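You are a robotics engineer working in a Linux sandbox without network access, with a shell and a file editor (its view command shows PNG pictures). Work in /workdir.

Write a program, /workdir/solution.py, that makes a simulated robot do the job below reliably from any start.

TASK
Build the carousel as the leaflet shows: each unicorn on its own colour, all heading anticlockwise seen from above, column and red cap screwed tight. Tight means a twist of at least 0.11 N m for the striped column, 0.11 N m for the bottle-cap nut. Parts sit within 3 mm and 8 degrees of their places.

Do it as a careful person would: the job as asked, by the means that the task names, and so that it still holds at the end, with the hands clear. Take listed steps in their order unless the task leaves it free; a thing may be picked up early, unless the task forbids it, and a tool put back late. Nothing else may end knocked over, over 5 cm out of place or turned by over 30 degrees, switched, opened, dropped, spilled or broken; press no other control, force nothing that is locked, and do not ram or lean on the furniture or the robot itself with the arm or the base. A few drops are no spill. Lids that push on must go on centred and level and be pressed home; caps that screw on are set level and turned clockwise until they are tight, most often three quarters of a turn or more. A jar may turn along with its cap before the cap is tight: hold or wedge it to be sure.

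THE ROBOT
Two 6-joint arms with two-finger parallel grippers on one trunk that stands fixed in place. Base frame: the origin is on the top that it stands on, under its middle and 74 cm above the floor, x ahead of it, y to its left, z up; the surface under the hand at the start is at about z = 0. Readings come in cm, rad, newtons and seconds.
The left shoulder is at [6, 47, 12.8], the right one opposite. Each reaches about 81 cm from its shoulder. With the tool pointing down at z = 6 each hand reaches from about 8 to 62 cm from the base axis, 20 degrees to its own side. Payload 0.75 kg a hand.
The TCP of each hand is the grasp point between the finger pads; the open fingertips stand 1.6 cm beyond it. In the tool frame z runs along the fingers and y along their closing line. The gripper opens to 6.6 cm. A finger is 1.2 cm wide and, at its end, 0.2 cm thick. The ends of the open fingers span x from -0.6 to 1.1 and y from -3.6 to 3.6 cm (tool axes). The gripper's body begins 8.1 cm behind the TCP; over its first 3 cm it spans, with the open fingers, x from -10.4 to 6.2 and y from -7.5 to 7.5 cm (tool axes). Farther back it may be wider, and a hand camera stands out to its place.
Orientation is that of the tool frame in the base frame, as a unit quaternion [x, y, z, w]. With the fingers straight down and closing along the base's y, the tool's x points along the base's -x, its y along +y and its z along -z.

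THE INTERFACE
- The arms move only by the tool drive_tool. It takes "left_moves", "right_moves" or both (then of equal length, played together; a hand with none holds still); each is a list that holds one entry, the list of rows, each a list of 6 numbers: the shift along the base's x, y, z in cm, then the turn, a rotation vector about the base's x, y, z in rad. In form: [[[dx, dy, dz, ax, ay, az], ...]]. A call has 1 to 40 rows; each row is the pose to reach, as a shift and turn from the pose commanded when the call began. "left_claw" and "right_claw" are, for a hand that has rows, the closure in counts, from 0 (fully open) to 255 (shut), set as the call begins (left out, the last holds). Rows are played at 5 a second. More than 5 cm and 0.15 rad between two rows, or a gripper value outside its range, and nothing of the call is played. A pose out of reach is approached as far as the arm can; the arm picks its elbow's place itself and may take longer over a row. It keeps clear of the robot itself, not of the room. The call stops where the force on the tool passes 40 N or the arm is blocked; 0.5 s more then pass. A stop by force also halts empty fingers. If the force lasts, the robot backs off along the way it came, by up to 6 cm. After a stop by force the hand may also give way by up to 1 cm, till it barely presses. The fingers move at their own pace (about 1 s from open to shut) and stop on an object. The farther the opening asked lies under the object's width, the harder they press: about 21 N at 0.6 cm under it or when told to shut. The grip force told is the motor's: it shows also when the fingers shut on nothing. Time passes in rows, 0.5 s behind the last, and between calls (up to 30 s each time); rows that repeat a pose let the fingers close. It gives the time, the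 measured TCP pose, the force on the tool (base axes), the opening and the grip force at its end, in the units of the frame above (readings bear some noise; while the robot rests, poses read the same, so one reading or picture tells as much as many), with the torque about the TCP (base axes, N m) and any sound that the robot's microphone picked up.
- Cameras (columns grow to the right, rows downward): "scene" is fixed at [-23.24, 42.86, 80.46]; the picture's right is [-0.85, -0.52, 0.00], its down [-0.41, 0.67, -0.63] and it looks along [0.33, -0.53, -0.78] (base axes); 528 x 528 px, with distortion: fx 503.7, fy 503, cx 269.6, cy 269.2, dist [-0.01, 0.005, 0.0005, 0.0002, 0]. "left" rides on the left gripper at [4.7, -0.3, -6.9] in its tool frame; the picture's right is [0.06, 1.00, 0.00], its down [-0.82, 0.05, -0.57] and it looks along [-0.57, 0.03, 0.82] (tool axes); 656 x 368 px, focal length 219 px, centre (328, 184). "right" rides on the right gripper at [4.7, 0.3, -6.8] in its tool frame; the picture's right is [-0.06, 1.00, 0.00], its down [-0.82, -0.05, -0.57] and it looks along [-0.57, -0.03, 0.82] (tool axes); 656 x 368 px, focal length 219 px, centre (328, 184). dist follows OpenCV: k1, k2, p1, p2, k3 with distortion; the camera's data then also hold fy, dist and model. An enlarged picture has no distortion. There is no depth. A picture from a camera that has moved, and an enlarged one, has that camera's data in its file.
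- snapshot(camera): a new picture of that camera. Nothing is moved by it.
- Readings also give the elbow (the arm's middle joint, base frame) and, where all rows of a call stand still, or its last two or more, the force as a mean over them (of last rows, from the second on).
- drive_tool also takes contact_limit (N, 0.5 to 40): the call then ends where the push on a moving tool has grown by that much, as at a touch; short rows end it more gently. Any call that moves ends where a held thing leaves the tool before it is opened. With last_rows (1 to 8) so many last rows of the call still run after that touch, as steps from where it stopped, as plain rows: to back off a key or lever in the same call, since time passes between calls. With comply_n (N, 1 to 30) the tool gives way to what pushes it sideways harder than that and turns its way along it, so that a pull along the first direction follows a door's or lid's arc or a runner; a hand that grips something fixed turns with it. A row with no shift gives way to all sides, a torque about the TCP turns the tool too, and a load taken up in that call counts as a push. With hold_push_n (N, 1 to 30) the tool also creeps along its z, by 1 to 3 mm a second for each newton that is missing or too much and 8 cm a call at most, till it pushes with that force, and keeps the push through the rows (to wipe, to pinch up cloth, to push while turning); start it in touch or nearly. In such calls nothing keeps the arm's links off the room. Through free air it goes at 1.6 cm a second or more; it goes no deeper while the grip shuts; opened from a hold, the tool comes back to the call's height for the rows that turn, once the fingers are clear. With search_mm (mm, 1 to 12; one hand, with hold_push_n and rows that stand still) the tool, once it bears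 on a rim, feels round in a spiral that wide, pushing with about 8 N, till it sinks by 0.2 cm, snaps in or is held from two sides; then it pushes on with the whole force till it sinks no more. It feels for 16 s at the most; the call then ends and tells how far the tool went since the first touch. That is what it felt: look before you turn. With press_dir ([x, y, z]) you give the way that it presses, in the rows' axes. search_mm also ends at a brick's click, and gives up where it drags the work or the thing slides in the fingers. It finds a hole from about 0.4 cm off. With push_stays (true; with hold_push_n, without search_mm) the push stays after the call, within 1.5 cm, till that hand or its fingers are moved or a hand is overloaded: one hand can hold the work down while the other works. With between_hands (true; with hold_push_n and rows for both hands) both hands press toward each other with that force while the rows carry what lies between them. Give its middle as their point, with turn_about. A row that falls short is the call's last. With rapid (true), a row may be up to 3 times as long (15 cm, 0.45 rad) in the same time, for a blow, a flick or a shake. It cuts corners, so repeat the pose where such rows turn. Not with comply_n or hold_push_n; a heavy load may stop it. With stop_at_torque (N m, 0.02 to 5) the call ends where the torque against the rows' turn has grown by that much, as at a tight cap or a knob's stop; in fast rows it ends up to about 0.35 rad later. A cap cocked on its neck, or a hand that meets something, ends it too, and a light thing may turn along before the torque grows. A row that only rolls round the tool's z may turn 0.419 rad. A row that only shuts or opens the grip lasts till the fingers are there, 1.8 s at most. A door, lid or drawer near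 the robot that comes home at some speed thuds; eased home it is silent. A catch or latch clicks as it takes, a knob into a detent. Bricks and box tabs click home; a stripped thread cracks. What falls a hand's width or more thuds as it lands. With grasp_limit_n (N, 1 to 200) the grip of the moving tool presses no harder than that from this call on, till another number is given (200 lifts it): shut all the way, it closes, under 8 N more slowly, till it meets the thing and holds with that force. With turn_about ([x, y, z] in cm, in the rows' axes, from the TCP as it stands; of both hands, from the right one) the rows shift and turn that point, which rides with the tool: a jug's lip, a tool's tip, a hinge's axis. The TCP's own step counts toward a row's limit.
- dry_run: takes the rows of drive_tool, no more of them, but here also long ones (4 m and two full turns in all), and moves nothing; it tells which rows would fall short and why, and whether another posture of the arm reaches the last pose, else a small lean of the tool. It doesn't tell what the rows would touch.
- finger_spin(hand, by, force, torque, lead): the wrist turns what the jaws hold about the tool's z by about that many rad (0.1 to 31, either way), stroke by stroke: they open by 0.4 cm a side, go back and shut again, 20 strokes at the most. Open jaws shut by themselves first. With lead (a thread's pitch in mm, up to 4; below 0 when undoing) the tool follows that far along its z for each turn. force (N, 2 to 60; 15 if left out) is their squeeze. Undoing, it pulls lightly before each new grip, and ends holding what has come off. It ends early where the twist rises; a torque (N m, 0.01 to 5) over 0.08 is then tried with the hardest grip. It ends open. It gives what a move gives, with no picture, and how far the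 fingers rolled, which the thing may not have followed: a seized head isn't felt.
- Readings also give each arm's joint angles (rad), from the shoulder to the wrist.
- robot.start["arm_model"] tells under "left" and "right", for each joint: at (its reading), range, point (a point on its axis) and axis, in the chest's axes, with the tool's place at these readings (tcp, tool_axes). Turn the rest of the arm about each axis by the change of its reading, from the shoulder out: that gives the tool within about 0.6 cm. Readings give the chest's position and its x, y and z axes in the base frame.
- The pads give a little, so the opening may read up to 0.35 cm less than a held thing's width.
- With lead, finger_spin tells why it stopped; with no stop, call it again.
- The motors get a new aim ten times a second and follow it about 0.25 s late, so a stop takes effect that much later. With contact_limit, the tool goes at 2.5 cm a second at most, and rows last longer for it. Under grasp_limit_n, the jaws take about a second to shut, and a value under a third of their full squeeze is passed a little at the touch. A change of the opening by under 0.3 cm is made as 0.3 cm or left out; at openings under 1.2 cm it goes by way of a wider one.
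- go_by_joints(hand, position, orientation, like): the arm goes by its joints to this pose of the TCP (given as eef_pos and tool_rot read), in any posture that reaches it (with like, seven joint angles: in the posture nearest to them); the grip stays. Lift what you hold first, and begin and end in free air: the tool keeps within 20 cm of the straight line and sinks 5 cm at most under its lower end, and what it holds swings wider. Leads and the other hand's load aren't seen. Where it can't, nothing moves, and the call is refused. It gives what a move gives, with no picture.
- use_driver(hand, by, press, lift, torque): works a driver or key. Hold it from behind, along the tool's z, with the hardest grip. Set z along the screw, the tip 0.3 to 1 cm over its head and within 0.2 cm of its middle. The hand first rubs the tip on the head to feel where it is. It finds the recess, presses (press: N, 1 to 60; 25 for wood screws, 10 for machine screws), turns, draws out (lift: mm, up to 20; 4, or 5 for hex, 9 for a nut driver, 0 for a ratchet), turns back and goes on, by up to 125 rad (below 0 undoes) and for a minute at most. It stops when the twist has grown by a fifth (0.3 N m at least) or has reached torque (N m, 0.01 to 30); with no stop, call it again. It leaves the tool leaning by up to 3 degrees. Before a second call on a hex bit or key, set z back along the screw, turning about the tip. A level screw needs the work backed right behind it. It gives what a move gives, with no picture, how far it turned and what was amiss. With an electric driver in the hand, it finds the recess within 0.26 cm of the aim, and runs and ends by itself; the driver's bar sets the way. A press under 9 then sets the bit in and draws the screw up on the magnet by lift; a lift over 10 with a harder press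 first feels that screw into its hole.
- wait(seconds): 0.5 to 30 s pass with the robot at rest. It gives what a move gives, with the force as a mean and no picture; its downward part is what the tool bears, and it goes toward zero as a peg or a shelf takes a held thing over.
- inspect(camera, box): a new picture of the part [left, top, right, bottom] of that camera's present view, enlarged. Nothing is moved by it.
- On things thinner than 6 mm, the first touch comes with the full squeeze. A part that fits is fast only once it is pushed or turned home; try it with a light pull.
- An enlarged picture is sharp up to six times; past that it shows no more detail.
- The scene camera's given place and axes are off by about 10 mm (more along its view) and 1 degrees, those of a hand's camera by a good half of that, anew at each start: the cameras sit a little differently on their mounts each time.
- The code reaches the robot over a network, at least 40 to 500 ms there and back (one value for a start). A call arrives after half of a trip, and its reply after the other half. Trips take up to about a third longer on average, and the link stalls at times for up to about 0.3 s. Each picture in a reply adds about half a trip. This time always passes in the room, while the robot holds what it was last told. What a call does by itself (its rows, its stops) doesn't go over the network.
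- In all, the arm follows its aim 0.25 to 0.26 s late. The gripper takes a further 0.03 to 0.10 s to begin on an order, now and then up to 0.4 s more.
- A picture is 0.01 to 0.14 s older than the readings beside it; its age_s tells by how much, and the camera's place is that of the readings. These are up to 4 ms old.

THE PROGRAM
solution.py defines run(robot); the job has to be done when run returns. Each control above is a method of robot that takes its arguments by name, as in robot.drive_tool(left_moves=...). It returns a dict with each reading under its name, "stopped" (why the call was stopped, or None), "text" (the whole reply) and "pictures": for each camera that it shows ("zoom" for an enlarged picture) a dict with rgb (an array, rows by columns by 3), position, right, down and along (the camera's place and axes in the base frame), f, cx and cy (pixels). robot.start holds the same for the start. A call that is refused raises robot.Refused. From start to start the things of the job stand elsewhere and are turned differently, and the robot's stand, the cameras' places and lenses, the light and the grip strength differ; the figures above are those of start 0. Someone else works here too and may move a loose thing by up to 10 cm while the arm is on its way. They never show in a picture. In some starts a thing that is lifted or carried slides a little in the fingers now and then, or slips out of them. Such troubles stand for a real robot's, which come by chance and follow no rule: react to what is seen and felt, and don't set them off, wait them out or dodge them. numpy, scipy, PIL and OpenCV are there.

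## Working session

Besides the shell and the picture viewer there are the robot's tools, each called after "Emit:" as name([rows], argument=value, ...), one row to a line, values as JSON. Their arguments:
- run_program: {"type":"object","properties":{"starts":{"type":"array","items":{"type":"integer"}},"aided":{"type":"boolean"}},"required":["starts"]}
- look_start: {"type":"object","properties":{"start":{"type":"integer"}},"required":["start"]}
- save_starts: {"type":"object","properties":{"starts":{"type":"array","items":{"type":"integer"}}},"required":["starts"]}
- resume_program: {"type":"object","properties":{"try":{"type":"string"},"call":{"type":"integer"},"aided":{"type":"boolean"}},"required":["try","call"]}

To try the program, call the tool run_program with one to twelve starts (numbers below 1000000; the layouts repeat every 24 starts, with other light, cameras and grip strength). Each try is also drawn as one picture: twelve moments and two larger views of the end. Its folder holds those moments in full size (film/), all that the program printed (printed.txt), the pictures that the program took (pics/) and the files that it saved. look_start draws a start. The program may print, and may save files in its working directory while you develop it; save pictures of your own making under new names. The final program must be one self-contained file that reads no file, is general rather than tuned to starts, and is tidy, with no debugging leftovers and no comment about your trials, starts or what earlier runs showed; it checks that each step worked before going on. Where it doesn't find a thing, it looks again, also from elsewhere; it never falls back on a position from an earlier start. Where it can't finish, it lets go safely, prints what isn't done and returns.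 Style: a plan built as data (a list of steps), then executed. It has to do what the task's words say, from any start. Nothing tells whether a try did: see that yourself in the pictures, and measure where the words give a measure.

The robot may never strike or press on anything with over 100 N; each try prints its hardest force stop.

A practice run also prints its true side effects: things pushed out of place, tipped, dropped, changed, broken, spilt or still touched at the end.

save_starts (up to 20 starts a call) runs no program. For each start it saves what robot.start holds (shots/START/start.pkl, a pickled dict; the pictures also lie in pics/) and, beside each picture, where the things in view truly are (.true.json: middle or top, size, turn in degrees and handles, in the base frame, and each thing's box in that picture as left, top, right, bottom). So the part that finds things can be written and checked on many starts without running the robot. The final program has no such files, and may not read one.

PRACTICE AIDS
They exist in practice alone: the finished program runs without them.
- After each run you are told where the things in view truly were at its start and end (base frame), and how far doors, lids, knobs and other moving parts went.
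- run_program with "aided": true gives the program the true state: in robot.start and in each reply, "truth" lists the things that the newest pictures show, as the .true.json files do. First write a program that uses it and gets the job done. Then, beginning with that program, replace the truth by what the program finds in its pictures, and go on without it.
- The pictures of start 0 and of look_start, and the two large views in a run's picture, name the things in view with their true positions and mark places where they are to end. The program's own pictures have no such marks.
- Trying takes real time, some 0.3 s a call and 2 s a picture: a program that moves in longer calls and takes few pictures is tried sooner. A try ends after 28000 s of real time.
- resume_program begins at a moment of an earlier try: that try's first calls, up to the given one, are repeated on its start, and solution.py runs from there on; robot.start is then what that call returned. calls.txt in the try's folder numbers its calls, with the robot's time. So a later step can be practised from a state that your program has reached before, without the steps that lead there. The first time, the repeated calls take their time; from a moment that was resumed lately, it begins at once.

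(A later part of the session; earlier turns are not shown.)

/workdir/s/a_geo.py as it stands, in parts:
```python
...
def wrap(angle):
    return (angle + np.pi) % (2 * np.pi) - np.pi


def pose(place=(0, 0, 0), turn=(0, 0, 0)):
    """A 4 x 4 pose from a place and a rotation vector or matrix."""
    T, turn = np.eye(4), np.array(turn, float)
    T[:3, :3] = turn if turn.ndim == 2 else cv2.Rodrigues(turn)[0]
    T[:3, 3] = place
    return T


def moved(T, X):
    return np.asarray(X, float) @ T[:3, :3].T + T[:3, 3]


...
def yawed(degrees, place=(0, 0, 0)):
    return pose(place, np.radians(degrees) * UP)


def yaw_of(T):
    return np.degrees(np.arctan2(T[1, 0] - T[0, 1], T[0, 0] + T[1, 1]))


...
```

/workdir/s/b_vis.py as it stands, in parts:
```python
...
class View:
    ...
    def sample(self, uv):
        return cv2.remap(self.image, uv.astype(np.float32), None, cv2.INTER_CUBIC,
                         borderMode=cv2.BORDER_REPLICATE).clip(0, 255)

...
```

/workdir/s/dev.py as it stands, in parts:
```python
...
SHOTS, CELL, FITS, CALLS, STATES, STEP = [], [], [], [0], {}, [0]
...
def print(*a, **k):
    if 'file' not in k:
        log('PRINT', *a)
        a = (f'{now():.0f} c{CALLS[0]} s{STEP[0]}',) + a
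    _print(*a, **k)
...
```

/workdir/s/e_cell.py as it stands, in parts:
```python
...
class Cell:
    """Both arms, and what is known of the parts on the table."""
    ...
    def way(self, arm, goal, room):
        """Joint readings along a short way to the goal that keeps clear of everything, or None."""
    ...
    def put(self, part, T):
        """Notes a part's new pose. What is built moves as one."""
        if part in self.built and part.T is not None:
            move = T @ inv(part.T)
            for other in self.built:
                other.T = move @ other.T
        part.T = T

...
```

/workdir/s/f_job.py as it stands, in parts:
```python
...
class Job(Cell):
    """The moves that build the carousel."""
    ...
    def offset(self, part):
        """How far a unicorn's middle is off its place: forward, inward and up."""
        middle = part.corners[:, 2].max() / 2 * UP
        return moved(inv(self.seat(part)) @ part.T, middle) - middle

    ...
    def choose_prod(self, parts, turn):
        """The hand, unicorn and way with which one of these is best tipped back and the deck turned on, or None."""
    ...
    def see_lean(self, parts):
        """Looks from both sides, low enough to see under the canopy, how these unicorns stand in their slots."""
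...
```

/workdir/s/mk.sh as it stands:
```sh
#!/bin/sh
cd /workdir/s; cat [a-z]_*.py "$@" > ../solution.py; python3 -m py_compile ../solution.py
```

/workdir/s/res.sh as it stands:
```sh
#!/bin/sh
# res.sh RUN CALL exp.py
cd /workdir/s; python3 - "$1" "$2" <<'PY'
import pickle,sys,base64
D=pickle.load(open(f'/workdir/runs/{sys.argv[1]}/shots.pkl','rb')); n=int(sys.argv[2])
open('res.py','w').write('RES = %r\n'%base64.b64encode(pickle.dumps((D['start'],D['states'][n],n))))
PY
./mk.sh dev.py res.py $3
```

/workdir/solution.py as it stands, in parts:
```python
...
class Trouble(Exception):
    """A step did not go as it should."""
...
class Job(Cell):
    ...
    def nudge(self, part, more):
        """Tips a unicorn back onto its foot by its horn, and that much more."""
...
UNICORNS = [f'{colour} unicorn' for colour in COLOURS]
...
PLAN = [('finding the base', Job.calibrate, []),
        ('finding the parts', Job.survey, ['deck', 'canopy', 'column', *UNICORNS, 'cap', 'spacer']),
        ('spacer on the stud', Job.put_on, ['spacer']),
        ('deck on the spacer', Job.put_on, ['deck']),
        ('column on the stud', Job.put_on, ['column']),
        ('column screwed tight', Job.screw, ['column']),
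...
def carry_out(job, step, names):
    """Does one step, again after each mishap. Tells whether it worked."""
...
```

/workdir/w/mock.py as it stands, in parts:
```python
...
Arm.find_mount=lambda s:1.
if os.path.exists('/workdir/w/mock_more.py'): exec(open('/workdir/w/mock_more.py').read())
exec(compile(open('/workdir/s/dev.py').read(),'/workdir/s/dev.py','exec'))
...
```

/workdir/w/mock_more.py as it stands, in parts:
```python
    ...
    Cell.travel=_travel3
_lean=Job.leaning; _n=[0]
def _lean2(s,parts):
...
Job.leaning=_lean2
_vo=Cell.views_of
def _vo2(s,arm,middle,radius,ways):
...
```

```bash
cd /workdir/s; sed -n 262,320p f_job.py
```

```text
        lookouts = [raised(above @ pose((0, y, 0)), more) for more in (1.5, 4.5, 0) for y in part.asides]
        lookouts = (T for T in lookouts if all(room(between(T, above, share)) > .5 for share in np.arange(0, 1, .2)))
        self.travel(arm, next(self.free(arm, lookouts, 1), above), opening=OPEN)
        self.refit(arm, part)
        arm.set_opening(part.width + 1.6)
        arm.slide(raised(part.T @ grasp, top + .5), 1.5)
        arm.settle(raised(part.T @ grasp, 2), .25)
        self.refit(arm, part, .4)
        arm.settle(part.T @ grasp, .15)
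        self.close(arm, part)
        self.misses.clear()
        for other in self.unicorns if part.flat and part not in self.built else ():  # their board may have slid
            if other is not part and other not in self.built:
                other.T = shifted(other.T, (part.place - was) * [.7, .7, 0])

    def pick(self, arm, part, grasp):
        """Takes the part and draws it straight up out of whatever it stands in."""
        self.take(arm, part, grasp)
        self.origin = part.T
        arm.play(arm.way_to(raised(arm.tool, 2), pace=.5) + arm.way_to(raised(arm.tool, 5), pace=1.2)[2:])
        self.check_load(arm)

    def let_go(self, arm):
        part, arm.load = arm.load, None
        part.held = False
        arm.set_opening(part.width + 1.6)

    def release(self, arm):
        """Lets go and draws the fingers clear of the part."""
        above = moved(arm.load.T, arm.load.skin)[:, 2].max() - arm.tool[2, 3] + TIP
        self.let_go(arm)
        self.rise(arm, np.clip(above, 2.5, 3.5))

    def rise(self, arm, height):
        """Goes straight up, or back if the fingers lie flat, as far as the arm reaches."""
        way = UP if tilt_of(arm.tool) > 130 else -arm.tool[:3, 2]
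        paths = (arm.straight(arm.q, shifted(arm.tool, share * height * way), 1.2) for share in (1, .6, .3))
        arm.play(next(filter(None, paths), [arm.q]))

    def bring(self, arm):
        """Carries the load over its seat, and the other hand to where it can watch. Gives the load's turn there."""
        part, watcher = arm.load, self.other(arm)
        self.rest(watcher)
        settings = self.settings(arm, part, arm.grip)
        if not settings:
            raise Trouble(f'the {arm.side} hand cannot bring the {part.name} to its place')
        turn, hover = inv(self.seat(part)) @ settings[0][1], raised(settings[0][1], self.entry(part) + 1.5)
        self.travel(arm, hover @ inv(arm.grip))
        self.check_load(arm)
        arm.settle(raised(hover, -.5) @ inv(arm.grip), .4)
        self.watch_load(arm, bearing(watcher.heading(part.place) + 45) if part.broad else arm.tool[:3, 1])
        return turn

    def line_up(self, arm, turn):
        """Brings the load close and straight above its seat."""
        part = arm.load
        for _ in range(5):
            self.measure(arm)
            goal = raised(self.seat(part) @ turn, self.entry(part) + .6)
```

```bash
cd /workdir/w; python3 - <<'E'
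s=open('mock_more.py').read()
a=s.index('_lean=Job.leaning'); b=s.index('_vo=Cell.views_of')
s=s[:a]+'''_lean=Job.see_lean; LEAN={}
def _lean2(s,parts):
    _lean(s,parts)
    key=s.canopy in s.built
    LEAN.setdefault(key,set(random.sample([p.colour for p in parts],2)))
    for p in parts:
        if p.colour in LEAN[key]: p.T=p.T@pose(turn=(.08,.07,0))
Job.see_lean=_lean2
_nudge=Job.nudge
def _nudge2(s,arm,part,way):
    _nudge(s,arm,part,way)
    LEAN[s.canopy in s.built].discard(part.colour)
    turn=yaw_of(way[4]@inv(way[2])) 
    a,b=[moved(part.T,w[:3,3])-s.deck.place for w in (way[2],way[4])]
    d=np.degrees(wrap(np.arctan2(b[1],b[0])-np.arctan2(a[1],a[0])))
    print('deck turned',round(d))
    s.put(s.deck,s.deck.T@yawed(d))
Job.nudge=_nudge2
'''+s[b:]
open('mock_more.py','w').write(s)
E
nproc; for k in 0 1 2 3; do (timeout 550 python mock.py $k > mock/out$k.txt 2>&1 &) ; done; sleep 200; tail -n 20 mock/out[0-3].txt
```

```text
2
==> mock/out0.txt <==
651 c308 s11 deck turned -3
702 c326 s11 deck turned -3
949 c440 s15 deck turned -2
1015 c461 s15 deck turned -29
1076 c481 s15 deck turned -2
1103 c491 s17 The carousel is built.
1103 c491 s17 wall 161 peak MB 152

==> mock/out1.txt <==
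676 c314 s11 deck turned -3
729 c332 s11 deck turned -3
980 c448 s15 deck turned -2
1046 c469 s15 deck turned -29
1109 c489 s15 deck turned -3
1136 c499 s17 The carousel is built.
1136 c499 s17 wall 168 peak MB 152

==> mock/out2.txt <==
678 c318 s11 deck turned -3
729 c336 s11 deck turned -3
902 c425 s14 row out of reach [1.31, 0.66, 0.46, -0.0, 2.07, -2.69] ['rest', 'outer', '_travel2', 'travel', 'play']
980 c450 s15 deck turned -3
1046 c471 s15 deck turned -29
1107 c491 s15 deck turned -2
1134 c501 s17 The carousel is built.
1134 c501 s17 wall 169 peak MB 152

==> mock/out3.txt <==
7 c4 s0 row out of reach [0.98, 0.76, 0.42, -0.0, 1.98, 0.98] ['rest', 'outer', '_travel2', 'travel', 'play']
678 c316 s11 deck turned -3
734 c335 s11 deck turned -35
786 c353 s11 deck turned -3
1033 c467 s15 deck turned -2
1099 c488 s15 deck turned -29
1162 c508 s15 deck turned -3
1188 c518 s17 The carousel is built.
1188 c518 s17 wall 168 peak MB 152
```

```bash
cd /workdir/s; cat > ../w/x_fix.py <<'E'


def experiment(c):
    while STEP[0] < len(PLAN) and carry_out(c, *PLAN[STEP[0]][1:]):
        pass
E
cat ../w/x_final.py ../w/x_fix.py > ../w/x_fix2.py; ./res.sh 088_start180 540 ../w/x_fix2.py; ls -la ../solution.py
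```

```text
-rw-r--r-- 1 agent agent 122066 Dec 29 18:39 ../solution.py
```

Emit:
resume_program(try="088_start180", call=540, aided=true)

```text
start 180: the program ran to its end; ended at 1196 s after 42 calls; force stops 0; side effects: none; picture: runs/089_start180/film.png
truly, at the start (base frame, cm): carousel base middle [20.0, -0.4, 3.8], turned -85.0 degrees; wooden spacer middle [2.5, 18.7, 1.3], turned -38.0 degrees; carousel deck middle [6.0, -28.9, 1.6], turned -3.0 degrees; pink carousel unicorn middle [9.7, 25.8, 4.2], turned -86.0 degrees; yellow carousel unicorn middle [3.7, 25.4, 4.2], turned -86.0 degrees; green carousel unicorn middle [15.7, 26.2, 4.2], turned -86.0 degrees; blue carousel unicorn middle [10.3, 16.8, 4.2], turned -86.0 degrees; purple carousel unicorn middle [16.3, 17.2, 4.2], turned -86.0 degrees; striped canopy middle [22.3, -21.5, 3.0], turned 89.0 degrees; striped column middle [24.4, 17.7, 6.8], turned 94.0 degrees; bottle-cap nut middle [19.9, 27.6, 1.3], turned 0.0 degrees; carousel leaflet middle [42.6, -3.1, 13.3], turned -90.0 degrees; rider board middle [14.6, 21.6, 1.1], turned -86.0 degrees; canopy board middle [13.5, -21.4, 0.3], turned -91.0 degrees
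truly, at the end (base frame, cm): carousel base middle [20.6, 0.4, 3.8], turned -84.0 degrees; carousel deck middle [20.7, 0.5, 5.4], turned 11.0 degrees; pink carousel unicorn middle [21.7, -5.3, 8.3], turned 11.0 degrees; yellow carousel unicorn middle [26.4, -0.2, 8.3], turned 83.0 degrees; green carousel unicorn middle [23.1, 5.8, 8.3], turned 155.0 degrees; blue carousel unicorn middle [16.4, 4.1, 8.3], turned -133.0 degrees; purple carousel unicorn middle [15.5, -2.3, 8.3], turned -61.0 degrees; striped canopy middle [20.5, 0.3, 15.6], turned 65.0 degrees; striped column middle [20.6, 0.4, 12.7], turned 80.0 degrees; bottle-cap nut middle [20.6, 0.4, 18.7], turned -172.0 degrees; rider board middle [14.7, 21.7, 1.1], turned -87.0 degrees; canopy board middle [13.5, -21.4, 0.3], turned -91.0 degrees; carousel leaflet middle [42.6, -3.1, 13.3], turned -90.0 degrees
1196 c582 s18 wall 120 peak MB 138
```

```bash
cd /workdir/runs/089_start180; ls; cut -c1-330 log.txt; cat printed.txt
```

```text
calls.txt
film
film.png
log.txt
pics
printed.txt
shots.pkl
solution.py
stream.pkl
1074 c540 == unicorns within 3 mm of their places
1086 c545 register True 8x[#0 sh 0.73 sup 159 d [0.07, -0.15, -0.25] [-0.8, -0.1, -5.1]]
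1086 c545 register True 1x[#1 sh 0.74 sup 165 d [-0.09, 0.05, -0.05] [0.3, 0.2, -0.0]]
1099 c550 register True 1x[#2 sh 0.72 sup 163 d [0.24, 0.09, 0.18] [0.3, 0.1, -1.3]]
1099 c550 register True 1x[#3 sh 0.72 sup 151 d [-0.01, -0.3, -0.27] [-0.5, -0.1, -0.1]]
1103 c551 see_lean deck -81 pi [4.6, -0.0] 2.5 ye [4.7, 4.0] 3.2 gr [4.8, 0.0] 2.5 bl [-0.1, 4.7] 2.4 pu [4.6, 4.7] 3.5 pi:5 ye:6 gr:5 bl:5 pu:7 
1103 c551 choose_prod ['yellow', 'purple'] turn 0 right purple z [-0.15, 0.85, -0.5] x [-0.09, 0.49, 0.87]
1116 c555 refit purple unicorn 1x[#4 sh 0.79 sup 190 d [0.06, 0.15, 0.38] [0.5, -0.0, 0.7]]
1120 c557 settle n2 [0.0, -0.08, -0.01] [0.2, 0.1, -0.1]
1142 c562 nudge right purple unicorn
1150 c566 register True 1x[#5 sh 0.78 sup 166 d [-0.18, 0.18, 0.1] [-0.1, -0.1, 1.4]]
1150 c566 register True 1x[#6 sh 0.72 sup 163 d [-0.05, -0.0, -0.0] [0.3, 0.1, -0.1]]
1163 c571 register True 1x[#7 sh 0.69 sup 163 d [0.27, 0.13, 0.16] [0.3, 0.0, -1.2]]
1163 c571 register True 1x[#8 sh 0.68 sup 153 d [-0.06, -0.28, -0.25] [-0.5, -0.1, -0.0]]
1167 c572 see_lean deck -80 pi [4.6, 0.0] 2.5 ye [4.6, 1.0] 2.5 gr [4.8, 0.0] 2.5 bl [-0.1, 4.7] 2.5 pu [4.7, 0.1] 2.5 pi:5 ye:5 gr:5 bl:5 pu:5 
1167 c572 == hands clear
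1167 c572 == audit
1196 c582 register True 91x[#9 sh 0.74 sup 161 d [-0.16, 0.14, 0.07] [-0.0, -0.1, -10.6]]
1196 c582 register True 1x[#10 sh 0.73 sup 156 d [-0.03, 0.03, 0.02] [0.3, 0.1, -0.1]]
1196 c582 register True 1x[#11 sh 0.69 sup 158 d [0.23, 0.14, 0.21] [0.6, 0.1, -1.3]]
1196 c582 register True 1x[#12 sh 0.71 sup 148 d [0.18, -0.17, -0.08] [0.1, 0.1, -1.4]]
1196 c582 AUDIT 4 4 
   pi sh0.85/458 lean [4.6, 0.0, -0.2] mid [-0.4, -2.5, 0.2] |2.5|
   ye sh0.89/460 lean [4.6, 1.1, 0.0] mid [0.5, -2.5, 0.3] |2.5|
   gr sh0.80/401 lean [4.7, -0.0, 0.1] mid [-0.1, -2.5, 0.2] |2.5|
   bl sh0.84/694 lean [-0.1, 4.7, -0.1] mid [2.4, 0.2, 0.4] |2.5|
   pu sh0.80/568 lean [4.7, 0.1, -0.1] mid [-0.4, -2.5, 0.2] |2.5|
1196 c582 PRINT wall 120 peak MB 138
1196 c582 s18 wall 120 peak MB 138
```

View /workdir/runs/089_start180/film.png

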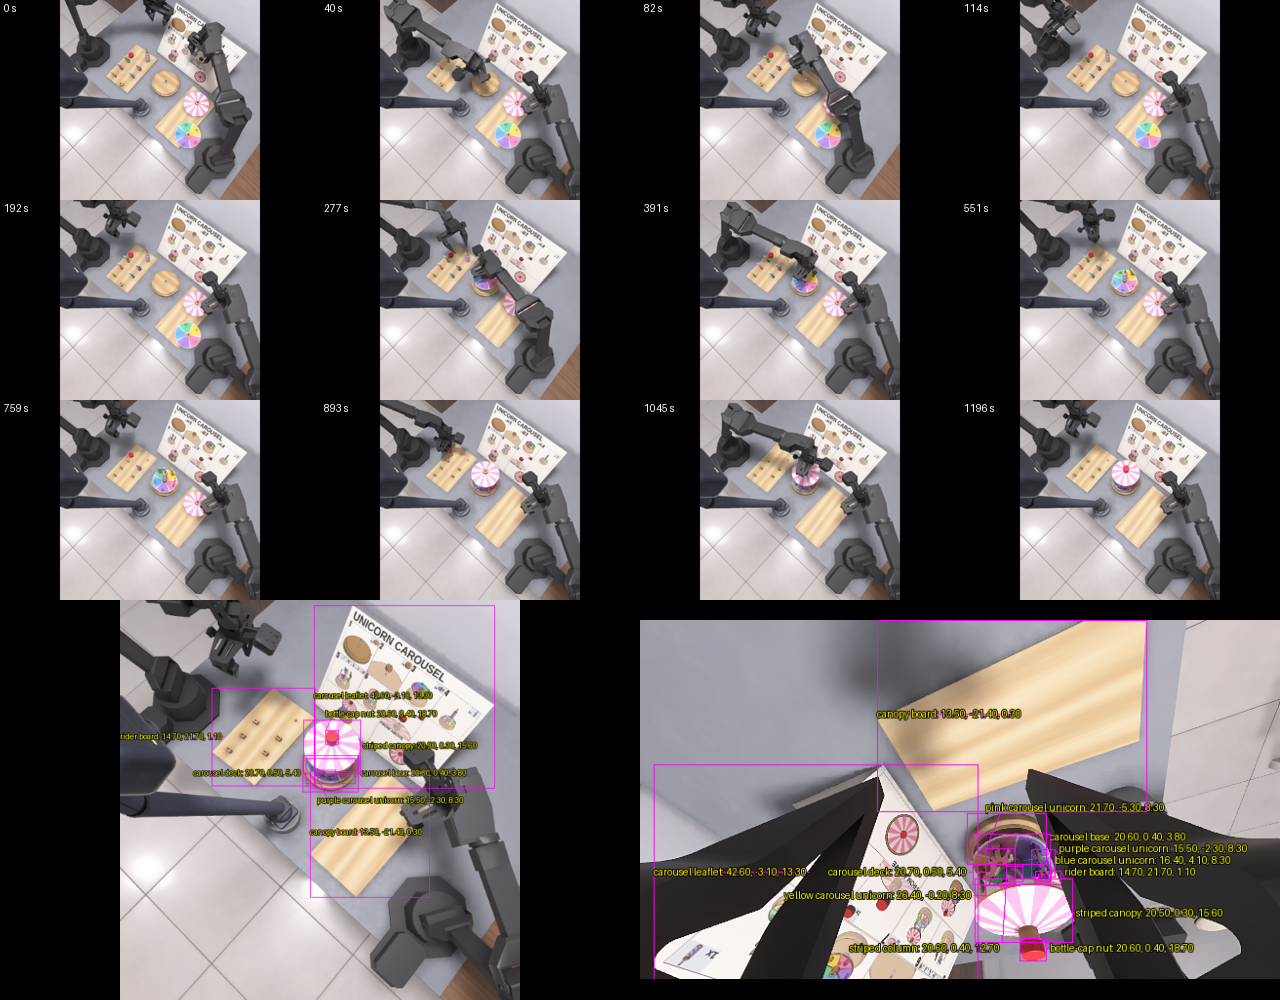

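```bash
cd /workdir/s; cat > ../w/x_stress.py <<'E'


def straighten_all(self, parts):
    self.part = self.deck
    for _ in range(8):
        self.see_lean(parts)
        leaning = [part for part in parts if self.offset(part)[0] > .11]
        if not leaning:
            return
        prods = (self.choose_prod(parts if turn else leaning, turn) for turn in (0, 30, 18, 10))
        prod = next(filter(None, prods), None)
        if prod is None:
            break
        self.nudge(*prod)
    raise Trouble(f'the {leaning[0].name} leans in its slot')
PLAN[11] = ('look only', Job.see_lean, UNICORNS)
PLAN[15] = ('all upright', straighten_all, UNICORNS)
E
./mk.sh dev.py ../w/x_stress.py; grep -n "^PLAN" ../solution.py
```

```text
1927:PLAN = [('finding the base', Job.calibrate, []),
2180:PLAN[11] = ('look only', Job.see_lean, UNICORNS)
2181:PLAN[15] = ('all upright', straighten_all, UNICORNS)
```

Emit:
run_program(starts=[190,191,192,193,195,196,197,198,199,200,201,202], aided=true)

```text
start 190: the program ran to its end; ended at 1330 s after 556 calls; force stops 0; side effects: none; picture: runs/090_start190/film.png
truly, at the start (base frame, cm): carousel base middle [19.5, -3.7, 3.8], turned -116.0 degrees; wooden spacer middle [21.5, 23.0, 1.3], turned 87.0 degrees; carousel deck middle [2.9, -26.4, 1.6], turned -67.0 degrees; pink carousel unicorn middle [9.7, 26.3, 4.2], turned -85.0 degrees; yellow carousel unicorn middle [3.7, 25.8, 4.2], turned -85.0 degrees; green carousel unicorn middle [15.7, 26.8, 4.2], turned -85.0 degrees; blue carousel unicorn middle [10.4, 17.4, 4.2], turned -85.0 degrees; purple carousel unicorn middle [16.4, 17.8, 4.2], turned -85.0 degrees; striped canopy middle [20.4, -25.5, 3.0], turned 93.0 degrees; striped column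 middle [24.4, 18.5, 6.8], turned 95.0 degrees; bottle-cap nut middle [19.1, 27.8, 1.3], turned 91.0 degrees; carousel leaflet middle [44.9, -10.4, 13.3], turned -97.0 degrees; rider board middle [14.6, 22.2, 1.1], turned -85.0 degrees; canopy board middle [11.7, -25.9, 0.3], turned -87.0 degrees
truly, at the end (base frame, cm): carousel base middle [19.7, -2.4, 3.8], turned -132.0 degrees; carousel deck middle [19.6, -2.5, 5.4], turned -143.0 degrees; pink carousel unicorn middle [16.3, 2.0, 8.3], turned -148.0 degrees; yellow carousel unicorn middle [14.4, -4.3, 8.3], turned -71.0 degrees; green carousel unicorn middle [19.7, -7.9, 8.3], turned 1.0 degrees; blue carousel unicorn middle [25.2, -4.2, 8.3], turned 73.0 degrees; purple carousel unicorn middle [22.7, 1.9, 8.3], turned 145.0 degrees; striped canopy middle [19.6, -2.5, 15.6], turned 142.0 degrees; striped column middle [19.7, -2.4, 12.7], turned 78.0 degrees; bottle-cap nut middle [19.7, -2.4, 18.7], turned -53.0 degrees; rider board middle [14.5, 22.9, 1.1], turned -86.0 degrees; canopy board middle [11.7, -25.9, 0.3], turned -87.0 degrees; carousel leaflet middle [44.9, -10.4, 13.3], turned -97.0 degrees
1330 c556 s17 The carousel is built.
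1330 c556 s17 wall 1671 peak MB 169

start 191: the program ran to its end; ended at 1231 s after 506 calls; force stops 0; side effects: none; picture: runs/090_start191/film.png
truly, at the start (base frame, cm): carousel base middle [16.5, 0.6, 3.8], turned 100.0 degrees; wooden spacer middle [29.3, -16.3, 1.3], turned -145.0 degrees; carousel deck middle [29.4, 25.8, 1.6], turned 4.0 degrees; pink carousel unicorn middle [20.3, -24.4, 4.2], turned 89.0 degrees; yellow carousel unicorn middle [26.3, -24.5, 4.2], turned 89.0 degrees; green carousel unicorn middle [14.3, -24.3, 4.2], turned 89.0 degrees; blue carousel unicorn middle [20.5, -15.4, 4.2], turned 89.0 degrees; purple carousel unicorn middle [14.5, -15.3, 4.2], turned 89.0 degrees; striped canopy middle [7.0, 27.1, 3.0], turned -86.0 degrees; striped column middle [6.4, -15.1, 6.8], turned -91.0 degrees; bottle-cap nut middle [20.0, -33.6, 0.7], turned 83.0 degrees; rider board middle [15.8, -19.8, 1.1], turned 89.0 degrees; canopy board middle [15.7, 27.6, 0.3], turned 94.0 degrees
truly, at the end (base frame, cm): carousel base middle [16.6, 0.0, 3.8], turned 97.0 degrees; wooden spacer middle [16.7, 0.0, 3.7], turned -80.0 degrees; carousel deck middle [16.7, 0.0, 5.4], turned 87.0 degrees; pink carousel unicorn middle [22.2, -0.4, 8.3], turned 87.0 degrees; yellow carousel unicorn middle [18.5, 4.9, 8.3], turned 159.0 degrees; green carousel unicorn middle [12.3, 3.4, 8.3], turned -129.0 degrees; blue carousel unicorn middle [12.0, -3.1, 8.3], turned -57.0 degrees; purple carousel unicorn middle [18.2, -5.5, 8.3], turned 15.0 degrees; striped canopy middle [16.6, 0.1, 15.6], turned -116.0 degrees; striped column middle [16.6, 0.0, 12.7], turned -93.0 degrees; bottle-cap nut middle [16.6, 0.0, 18.7],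 turned -111.0 degrees; canopy board middle [15.7, 27.6, 0.3], turned 94.0 degrees; rider board middle [15.6, -20.5, 1.1], turned 88.0 degrees; carousel leaflet middle [-16.1, 9.8, 13.3], turned 89.0 degrees
1231 c506 s17 The carousel is built.
1231 c506 s17 wall 1504 peak MB 169

start 192: the program ran to its end; ended at 1196 s after 547 calls; force stops 0; side effects: none; picture: runs/090_start192/film.png
truly, at the start (base frame, cm): carousel base middle [17.3, -3.3, 3.8], turned 42.0 degrees; wooden spacer middle [-1.3, 25.5, 1.2], turned 87.0 degrees; carousel deck middle [4.5, -29.4, 1.6], turned 94.0 degrees; pink carousel unicorn middle [8.5, 24.2, 4.2], turned -95.0 degrees; yellow carousel unicorn middle [2.5, 24.7, 4.2], turned -95.0 degrees; green carousel unicorn middle [14.5, 23.7, 4.2], turned -95.0 degrees; blue carousel unicorn middle [7.8, 15.2, 4.2], turned -95.0 degrees; purple carousel unicorn middle [13.7, 14.8, 4.2], turned -95.0 degrees; striped canopy middle [21.7, -31.0, 3.0], turned -88.0 degrees; striped column middle [21.8, 14.1, 6.8], turned 85.0 degrees; bottle-cap nut middle [21.6, 26.8, 1.3], turned 143.0 degrees; carousel leaflet middle [46.6, -3.6, 13.3], turned -101.0 degrees; rider board middle [12.7, 19.4, 1.1], turned -95.0 degrees; canopy board middle [12.0, -25.9, 0.3], turned -91.0 degrees
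truly, at the end (base frame, cm): carousel base middle [17.0, -2.7, 3.8], turned 40.0 degrees; carousel deck middle [17.0, -2.7, 5.4], turned -6.0 degrees; pink carousel unicorn middle [16.4, -8.3, 8.3], turned -6.0 degrees; yellow carousel unicorn middle [22.1, -4.9, 8.3], turned 66.0 degrees; green carousel unicorn middle [20.8, 1.7, 8.3], turned 138.0 degrees; blue carousel unicorn middle [14.0, 2.3, 8.3], turned -150.0 degrees; purple carousel unicorn middle [11.5, -3.9, 8.3], turned -78.0 degrees; striped canopy middle [16.9, -2.7, 15.6], turned -41.0 degrees; striped column middle [17.0, -2.7, 12.7], turned 68.0 degrees; bottle-cap nut middle [17.0, -2.7, 18.7], turned -43.0 degrees; canopy board middle [12.0, -25.9, 0.3], turned -91.0 degrees; rider board middle [12.9, 19.6, 1.1], turned -94.0 degrees; carousel leaflet middle [46.6, -3.6, 13.3], turned -101.0 degrees
1196 c547 s17 The carousel is built.
1196 c547 s17 wall 1433 peak MB 169

start 193: the program ran to its end; ended at 1217 s after 560 calls; force stops 0; side effects: none; picture: runs/090_start193/film.png
truly, at the start (base frame, cm): carousel base middle [16.7, 3.3, 3.8], turned -73.0 degrees; wooden spacer middle [-2.0, 27.8, 1.3], turned -107.0 degrees; carousel deck middle [2.0, -22.7, 1.6], turned -170.0 degrees; pink carousel unicorn middle [7.2, 28.4, 4.2], turned -92.0 degrees; yellow carousel unicorn middle [1.2, 28.6, 4.2], turned -92.0 degrees; green carousel unicorn middle [13.2, 28.3, 4.2], turned -92.0 degrees; blue carousel unicorn middle [6.9, 19.4, 4.2], turned -92.0 degrees; purple carousel unicorn middle [12.9, 19.3, 4.2], turned -92.0 degrees; striped canopy middle [22.5, -19.4, 3.0], turned 90.0 degrees; striped column middle [21.0, 19.0, 6.8], turned 88.0 degrees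; bottle-cap nut middle [19.6, 38.1, 0.7], turned 113.0 degrees; coin chute middle [33.0, -64.5, 4.6], turned 180.0 degrees; rider board middle [11.6, 23.8, 1.1], turned -92.0 degrees; canopy board middle [13.7, -19.4, 0.3], turned -90.0 degrees; sorter base middle [31.5, -86.0, 5.1], turned -90.0 degrees; coin sorter leaflet middle [58.4, -86.0, 13.3], turned -90.0 degrees
truly, at the end (base frame, cm): carousel base middle [16.5, 3.4, 3.8], turned -73.0 degrees; carousel deck middle [16.5, 3.5, 5.4], turned 106.0 degrees; pink carousel unicorn middle [21.7, 5.0, 8.3], turned 106.0 degrees; yellow carousel unicorn middle [16.7, 9.0, 8.3], turned 178.0 degrees; green carousel unicorn middle [11.5, 5.3, 8.3], turned -110.0 degrees; blue carousel unicorn middle [13.1, -1.0, 8.3], turned -38.0 degrees; purple carousel unicorn middle [19.7, -1.2, 8.3], turned 34.0 degrees; striped canopy middle [16.5, 3.4, 15.6], turned 138.0 degrees; striped column middle [16.5, 3.4, 12.7], turned 74.0 degrees; bottle-cap nut middle [16.5, 3.4, 18.7], turned 118.0 degrees; rider board middle [11.7, 24.4, 1.1], turned -92.0 degrees; canopy board middle [13.7, -19.4, 0.3], turned -90.0 degrees; carousel leaflet middle [44.9, 3.5, 13.3], turned -81.0 degrees; coin chute middle [33.0, -64.5, 4.6], turned 180.0 degrees
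1216 c560 s17 The carousel is built.
1216 c560 s17 wall 1511 peak MB 170

start 195: the program ran to its end; ended at 1321 s after 529 calls; force stops 0; side effects: none; picture: runs/090_start195/film.png
truly, at the start (base frame, cm): carousel base middle [15.6, -1.5, 3.8], turned 178.0 degrees; wooden spacer middle [2.9, 18.3, 1.3], turned -169.0 degrees; carousel deck middle [5.3, -20.1, 1.6], turned 93.0 degrees; pink carousel unicorn middle [7.9, 24.0, 4.2], turned -90.0 degrees; yellow carousel unicorn middle [1.9, 24.0, 4.2], turned -90.0 degrees; green carousel unicorn middle [13.9, 24.0, 4.2], turned -90.0 degrees; blue carousel unicorn middle [7.9, 15.0, 4.2], turned -90.0 degrees; purple carousel unicorn middle [13.9, 15.0, 4.2], turned -90.0 degrees; striped canopy middle [22.0, -18.9, 3.0], turned 92.0 degrees; striped column middle [22.0, 15.0, 6.8], turned 90.0 degrees; bottle-cap nut middle [23.5, 33.0, 0.7], turned -133.0 degrees; carousel leaflet middle [46.7, -2.3, 13.3], turned -102.0 degrees; canopy board middle [13.7, -23.9, 0.3], turned -86.0 degrees; rider board middle [12.5, 19.5, 1.1], turned -90.0 degrees
truly, at the end (base frame, cm): carousel base middle [15.7, -1.3, 3.8], turned 178.0 degrees; carousel deck middle [15.7, -1.2, 5.4], turned 77.0 degrees; pink carousel unicorn middle [20.9, -2.5, 8.3], turned 77.0 degrees; yellow carousel unicorn middle [18.5, 3.3, 8.3], turned 149.0 degrees; green carousel unicorn middle [12.2, 2.8, 8.3], turned -139.0 degrees; blue carousel unicorn middle [10.5, -3.4, 8.3], turned -69.0 degrees; purple carousel unicorn middle [16.1, -6.8, 8.3], turned 5.0 degrees; striped canopy middle [15.6, -1.3, 15.6], turned 116.0 degrees; striped column middle [15.7, -1.3, 12.7], turned 90.0 degrees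; bottle-cap nut middle [15.7, -1.3, 18.7], turned 62.0 degrees; canopy board middle [13.7, -23.9, 0.3], turned -86.0 degrees; rider board middle [12.3, 19.6, 1.1], turned -90.0 degrees; carousel leaflet middle [46.7, -2.3, 13.3], turned -102.0 degrees
1321 c529 s17 The carousel is built.
1321 c529 s17 wall 1631 peak MB 170

start 196: the program ran to its end; ended at 1171 s after 567 calls; force stops 0; side effects: none; picture: runs/090_start196/film.png
truly, at the start (base frame, cm): carousel base middle [20.1, -2.1, 3.8], turned -14.0 degrees; wooden spacer middle [-1.2, 17.8, 1.3], turned 104.0 degrees; carousel deck middle [5.7, -22.0, 1.6], turned 7.0 degrees; pink carousel unicorn middle [7.4, 24.4, 4.2], turned -94.0 degrees; yellow carousel unicorn middle [1.4, 24.8, 4.2], turned -94.0 degrees; green carousel unicorn middle [13.4, 24.0, 4.2], turned -94.0 degrees; blue carousel unicorn middle [6.9, 15.4, 4.2], turned -94.0 degrees; purple carousel unicorn middle [12.8, 15.0, 4.2], turned -94.0 degrees; striped canopy middle [23.5, -25.8, 3.0], turned 90.0 degrees; striped column middle [20.9, 14.5, 6.8], turned 86.0 degrees; bottle-cap nut middle [10.6, 32.6, 0.7], turned 14.0 degrees; carousel leaflet middle [44.1, -7.5, 13.3], turned -87.0 degrees; rider board middle [11.7, 19.6, 1.1], turned -94.0 degrees; canopy board middle [14.7, -25.8, 0.3], turned -90.0 degrees
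truly, at the end (base frame, cm): carousel base middle [20.1, -2.1, 3.8], turned -9.0 degrees; carousel deck middle [20.2, -2.1, 5.4], turned -40.0 degrees; pink carousel unicorn middle [16.4, -6.4, 8.3], turned -41.0 degrees; yellow carousel unicorn middle [23.0, -6.9, 8.3], turned 31.0 degrees; green carousel unicorn middle [25.8, -0.7, 8.3], turned 104.0 degrees; blue carousel unicorn middle [20.6, 3.5, 8.3], turned 176.0 degrees; purple carousel unicorn middle [14.9, 0.1, 8.3], turned -112.0 degrees; striped canopy middle [20.0, -2.1, 15.6], turned 105.0 degrees; striped column middle [20.1, -2.1, 12.7], turned 90.0 degrees; bottle-cap nut middle [20.1, -2.1, 18.7], turned 51.0 degrees; canopy board middle [14.7, -25.8, 0.3], turned -90.0 degrees; rider board middle [11.7, 20.1, 1.1], turned -94.0 degrees; carousel leaflet middle [44.1, -7.5, 13.3], turned -87.0 degrees
718 c349 s10 Trouble: the left hand cannot reach that far.
1171 c567 s17 The carousel is built.
1171 c567 s17 wall 1372 peak MB 171

start 197: the program ran to its end; ended at 1406 s after 536 calls; force stops 0; side effects: none; picture: runs/090_start197/film.png
truly, at the start (base frame, cm): carousel base middle [20.3, -2.3, 3.8], turned -42.0 degrees; wooden spacer middle [17.1, 22.8, 1.3], turned -81.0 degrees; carousel deck middle [4.9, -23.8, 1.6], turned 95.0 degrees; pink carousel unicorn middle [7.9, 24.0, 4.2], turned -90.0 degrees; yellow carousel unicorn middle [1.9, 24.0, 4.2], turned -90.0 degrees; green carousel unicorn middle [13.9, 24.0, 4.2], turned -90.0 degrees; blue carousel unicorn middle [7.9, 15.0, 4.2], turned -90.0 degrees; purple carousel unicorn middle [13.9, 15.0, 4.2], turned -90.0 degrees; striped canopy middle [22.2, -27.0, 3.0], turned 89.0 degrees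; striped column middle [22.0, 15.0, 6.8], turned 90.0 degrees; bottle-cap nut middle [19.3, 27.7, 1.3], turned 121.0 degrees; carousel leaflet middle [45.5, -6.5, 13.3], turned -96.0 degrees; canopy board middle [13.4, -26.9, 0.3], turned -91.0 degrees; rider board middle [12.5, 19.5, 1.1], turned -90.0 degrees
truly, at the end (base frame, cm): carousel base middle [20.1, -1.9, 3.8], turned -42.0 degrees; carousel deck middle [20.2, -1.9, 5.4], turned 32.0 degrees; pink carousel unicorn middle [23.2, -6.7, 8.3], turned 32.0 degrees; yellow carousel unicorn middle [25.4, -0.6, 8.3], turned 104.0 degrees; green carousel unicorn middle [20.6, 3.7, 8.3], turned 176.0 degrees; blue carousel unicorn middle [15.2, 0.1, 8.3], turned -112.0 degrees; purple carousel unicorn middle [16.4, -6.4, 8.3], turned -40.0 degrees; striped canopy middle [20.1, -2.0, 15.6], turned 69.0 degrees; striped column middle [20.1, -1.9, 12.7], turned 89.0 degrees; bottle-cap nut middle [20.1, -1.9, 18.7], turned -70.0 degrees; canopy board middle [13.4, -26.9, 0.3], turned -91.0 degrees; rider board middle [12.4, 20.0, 1.1], turned -90.0 degrees; carousel leaflet middle [45.5, -6.5, 13.3], turned -96.0 degrees
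1406 c536 s17 The carousel is built.
1406 c536 s17 wall 1516 peak MB 168

start 198: the program ran to its end; ended at 1295 s after 579 calls; force stops 0; side effects: none; picture: runs/090_start198/film.png
truly, at the start (base frame, cm): carousel base middle [19.0, -2.5, 3.8], turned 27.0 degrees; wooden spacer middle [19.1, 20.7, 1.3], turned 77.0 degrees; carousel deck middle [3.0, -27.2, 1.6], turned -63.0 degrees; pink carousel unicorn middle [8.0, 25.4, 4.2], turned -91.0 degrees; yellow carousel unicorn middle [2.0, 25.5, 4.2], turned -91.0 degrees; green carousel unicorn middle [14.0, 25.4, 4.2], turned -91.0 degrees; blue carousel unicorn middle [7.9, 16.4, 4.2], turned -91.0 degrees; purple carousel unicorn middle [13.9, 16.4, 4.2], turned -91.0 degrees; striped canopy middle [20.5, -24.9, 3.0], turned 97.0 degrees; striped column middle [22.0, 16.2, 6.8], turned 89.0 degrees; bottle-cap nut middle [16.6, 33.9, 0.7], turned 158.0 degrees; carousel leaflet middle [43.9, -3.4, 13.3], turned -94.0 degrees; rider board middle [12.6, 20.9, 1.1], turned -91.0 degrees; canopy board middle [11.7, -26.0, 0.3], turned -83.0 degrees
truly, at the end (base frame, cm): carousel base middle [18.9, -2.6, 3.8], turned 26.0 degrees; carousel deck middle [18.9, -2.6, 5.4], turned 31.0 degrees; pink carousel unicorn middle [21.7, -7.3, 8.3], turned 31.0 degrees; yellow carousel unicorn middle [24.1, -1.4, 8.3], turned 103.0 degrees; green carousel unicorn middle [19.3, 3.2, 8.3], turned 175.0 degrees; blue carousel unicorn middle [13.5, -0.4, 8.3], turned -113.0 degrees; purple carousel unicorn middle [15.3, -6.9, 8.3], turned -41.0 degrees; striped canopy middle [19.0, -2.6, 15.6], turned 124.0 degrees; striped column middle [18.9, -2.6, 12.7], turned 88.0 degrees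; bottle-cap nut middle [18.9, -2.6, 18.7], turned -93.0 degrees; canopy board middle [11.7, -26.0, 0.3], turned -83.0 degrees; rider board middle [12.4, 21.5, 1.1], turned -91.0 degrees; carousel leaflet middle [43.9, -3.4, 13.3], turned -94.0 degrees
968 c440 s13 Trouble: the cap is not where it was.
1294 c579 s17 The carousel is built.
1294 c579 s17 wall 1603 peak MB 171

start 199: the program ran to its end; ended at 1168 s after 557 calls; force stops 0; side effects: none; picture: runs/090_start199/film.png
truly, at the start (base frame, cm): carousel base middle [17.4, 0.5, 3.8], turned -73.0 degrees; wooden spacer middle [-0.6, 30.2, 1.2], turned -173.0 degrees; carousel deck middle [2.6, -29.7, 1.5], turned 34.0 degrees; pink carousel unicorn middle [9.3, 28.1, 4.2], turned -88.0 degrees; yellow carousel unicorn middle [3.4, 27.9, 4.2], turned -88.0 degrees; green carousel unicorn middle [15.3, 28.4, 4.2], turned -88.0 degrees; blue carousel unicorn middle [9.7, 19.1, 4.2], turned -88.0 degrees; purple carousel unicorn middle [15.7, 19.4, 4.2], turned -88.0 degrees; striped canopy middle [22.3, -20.5, 3.0], turned 90.0 degrees; striped column middle [23.8, 19.7, 6.8], turned 92.0 degrees; bottle-cap nut middle [22.1, 38.7, 0.7], turned 76.0 degrees; carousel leaflet middle [45.3, 3.4, 13.3], turned -78.0 degrees; canopy board middle [13.5, -20.5, 0.3], turned -90.0 degrees; rider board middle [14.1, 23.8, 1.1], turned -88.0 degrees
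truly, at the end (base frame, cm): carousel base middle [17.3, 0.8, 3.8], turned -74.0 degrees; carousel deck middle [17.3, 0.8, 5.4], turned 2.0 degrees; pink carousel unicorn middle [17.4, -4.8, 8.3], turned 2.0 degrees; yellow carousel unicorn middle [22.9, -0.9, 8.3], turned 74.0 degrees; green carousel unicorn middle [20.4, 5.4, 8.3], turned 146.0 degrees; blue carousel unicorn middle [13.7, 5.4, 8.3], turned -142.0 degrees; purple carousel unicorn middle [12.0, -1.1, 8.3], turned -71.0 degrees; striped canopy middle [17.2, 0.8, 15.6], turned 145.0 degrees; striped column middle [17.3, 0.8, 12.7], turned 94.0 degrees; bottle-cap nut middle [17.3, 0.8, 18.7], turned 154.0 degrees; rider board middle [13.9, 24.5, 1.1], turned -88.0 degrees; canopy board middle [13.5, -20.5, 0.3], turned -90.0 degrees; carousel leaflet middle [45.3, 3.4, 13.3], turned -78.0 degrees
1168 c557 s17 The carousel is built.
1168 c557 s17 wall 1475 peak MB 171

start 200: the program ran to its end; ended at 1139 s after 524 calls; force stops 0; side effects: none; picture: runs/090_start200/film.png
truly, at the start (base frame, cm): carousel base middle [17.2, -5.9, 3.8], turned -168.0 degrees; wooden spacer middle [0.3, 12.9, 1.3], turned 92.0 degrees; carousel deck middle [0.9, -29.8, 1.6], turned 51.0 degrees; pink carousel unicorn middle [9.3, 23.7, 4.2], turned -89.0 degrees; yellow carousel unicorn middle [3.3, 23.6, 4.2], turned -89.0 degrees; green carousel unicorn middle [15.3, 23.8, 4.2], turned -89.0 degrees; blue carousel unicorn middle [9.4, 14.7, 4.2], turned -89.0 degrees; purple carousel unicorn middle [15.4, 14.8, 4.2], turned -89.0 degrees; striped canopy middle [25.4, -35.1, 2.8], turned -23.0 degrees; striped column middle [23.5, 14.9, 6.8], turned 91.0 degrees; bottle-cap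 nut middle [23.6, 28.2, 1.3], turned 48.0 degrees; carousel leaflet middle [43.1, 2.2, 13.3], turned -87.0 degrees; canopy board middle [13.5, -25.5, 0.3], turned -90.0 degrees; rider board middle [14.0, 19.3, 1.1], turned -89.0 degrees
truly, at the end (base frame, cm): carousel base middle [17.2, -5.5, 3.8], turned -163.0 degrees; carousel deck middle [17.1, -5.6, 5.4], turned 172.0 degrees; pink carousel unicorn middle [18.0, 0.2, 8.3], turned 172.0 degrees; yellow carousel unicorn middle [12.4, -3.2, 8.3], turned -116.0 degrees; green carousel unicorn middle [13.4, -9.4, 8.3], turned -44.0 degrees; blue carousel unicorn middle [19.8, -10.6, 8.3], turned 28.0 degrees; purple carousel unicorn middle [22.7, -4.6, 8.3], turned 104.0 degrees; striped canopy middle [17.2, -5.6, 15.6], turned 67.0 degrees; striped column middle [17.2, -5.5, 12.7], turned 111.0 degrees; bottle-cap nut middle [17.2, -5.5, 18.7], turned 124.0 degrees; canopy board middle [13.5, -25.5, 0.3], turned -90.0 degrees; rider board middle [13.8, 19.9, 1.1], turned -89.0 degrees; carousel leaflet middle [43.1, 2.2, 13.3], turned -87.0 degrees
1139 c524 s17 The carousel is built.
1139 c524 s17 wall 1441 peak MB 169

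start 201: the program ran to its end; ended at 1294 s after 606 calls; force stops 0; side effects: none; picture: runs/090_start201/film.png
truly, at the start (base frame, cm): carousel base middle [19.6, -3.3, 3.8], turned 141.0 degrees; wooden spacer middle [0.8, 18.1, 1.3], turned 0.0 degrees; carousel deck middle [1.9, -27.8, 1.6], turned -17.0 degrees; pink carousel unicorn middle [9.5, 23.5, 4.2], turned -91.0 degrees; yellow carousel unicorn middle [3.5, 23.6, 4.2], turned -91.0 degrees; green carousel unicorn middle [15.5, 23.4, 4.2], turned -91.0 degrees; blue carousel unicorn middle [9.3, 14.5, 4.2], turned -91.0 degrees; purple carousel unicorn middle [15.3, 14.4, 4.2], turned -91.0 degrees; striped canopy middle [21.5, -29.4, 3.0], turned 83.0 degrees; striped column middle [23.4, 14.2, 6.8], turned 89.0 degrees; bottle-cap nut middle [16.4, 29.4, 0.7], turned 91.0 degrees; carousel leaflet middle [46.5, 2.8, 13.3], turned -103.0 degrees; rider board middle [14.0, 18.9, 1.1], turned -91.0 degrees; canopy board middle [12.7, -28.4, 0.3], turned -97.0 degrees
truly, at the end (base frame, cm): carousel base middle [19.7, -3.5, 3.8], turned 140.0 degrees; carousel deck middle [19.6, -3.6, 5.4], turned -115.0 degrees; pink carousel unicorn middle [14.5, -1.2, 8.3], turned -115.0 degrees; yellow carousel unicorn middle [15.8, -7.6, 8.3], turned -43.0 degrees; green carousel unicorn middle [22.3, -8.4, 8.3], turned 29.0 degrees; blue carousel unicorn middle [25.3, -2.4, 8.3], turned 101.0 degrees; purple carousel unicorn middle [20.3, 2.1, 8.3], turned 174.0 degrees; striped canopy middle [19.7, -3.5, 15.6], turned 64.0 degrees; striped column middle [19.7, -3.5, 12.7], turned 87.0 degrees; bottle-cap nut middle [19.7, -3.5, 18.7], turned -17.0 degrees; canopy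 board middle [12.7, -28.4, 0.3], turned -97.0 degrees; rider board middle [14.0, 19.2, 1.1], turned -91.0 degrees; carousel leaflet middle [46.5, 2.8, 13.3], turned -103.0 degrees
1294 c606 s17 The carousel is built.
1294 c606 s17 wall 1523 peak MB 170

start 202: the program ran to its end; ended at 1309 s after 600 calls; force stops 0; side effects: none; picture: runs/090_start202/film.png
truly, at the start (base frame, cm): carousel base middle [21.3, -2.6, 3.8], turned -180.0 degrees; wooden spacer middle [20.7, 15.2, 1.1], turned -144.0 degrees; carousel deck middle [2.7, -30.0, 1.5], turned -84.0 degrees; pink carousel unicorn middle [7.9, 29.0, 4.2], turned -90.0 degrees; yellow carousel unicorn middle [1.9, 29.0, 4.2], turned -90.0 degrees; green carousel unicorn middle [13.9, 29.0, 4.2], turned -90.0 degrees; blue carousel unicorn middle [7.9, 20.0, 4.2], turned -90.0 degrees; purple carousel unicorn middle [13.9, 20.0, 4.2], turned -90.0 degrees; striped canopy middle [22.3, -20.5, 3.0], turned 90.0 degrees; striped column middle [22.0, 20.0, 6.8], turned 90.0 degrees; bottle-cap nut middle [19.6, 37.0, 0.7], turned 4.0 degrees; carousel leaflet middle [43.6, 12.8, 13.3], turned -89.0 degrees; canopy board middle [13.5, -20.5, 0.3], turned -90.0 degrees; rider board middle [12.5, 24.5, 1.1], turned -90.0 degrees
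truly, at the end (base frame, cm): carousel base middle [21.0, -1.9, 3.8], turned 180.0 degrees; carousel deck middle [20.9, -1.9, 5.4], turned -179.0 degrees; pink carousel unicorn middle [20.9, 3.7, 8.3], turned -179.0 degrees; yellow carousel unicorn middle [15.4, -0.2, 8.3], turned -107.0 degrees; green carousel unicorn middle [17.8, -6.4, 8.3], turned -35.0 degrees; blue carousel unicorn middle [24.5, -6.6, 8.3], turned 37.0 degrees; purple carousel unicorn middle [26.2, -0.1, 8.3], turned 109.0 degrees; striped canopy middle [21.0, -1.9, 15.6], turned 57.0 degrees; striped column middle [21.0, -1.9, 12.7], turned 89.0 degrees; bottle-cap nut middle [21.0, -1.9, 18.7], turned 140.0 degrees; rider board middle [12.4, 25.0, 1.1], turned -90.0 degrees; canopy board middle [13.5, -20.5, 0.3], turned -90.0 degrees; carousel leaflet middle [43.6, 12.8, 13.3], turned -89.0 degrees
298 c115 s3 Trouble: the deck is not in the hand as it should be.
332 c129 s3 Trouble: the deck is not in the hand as it should be.
1309 c600 s17 The carousel is built.
1309 c600 s17 wall 1599 peak MB 190
```

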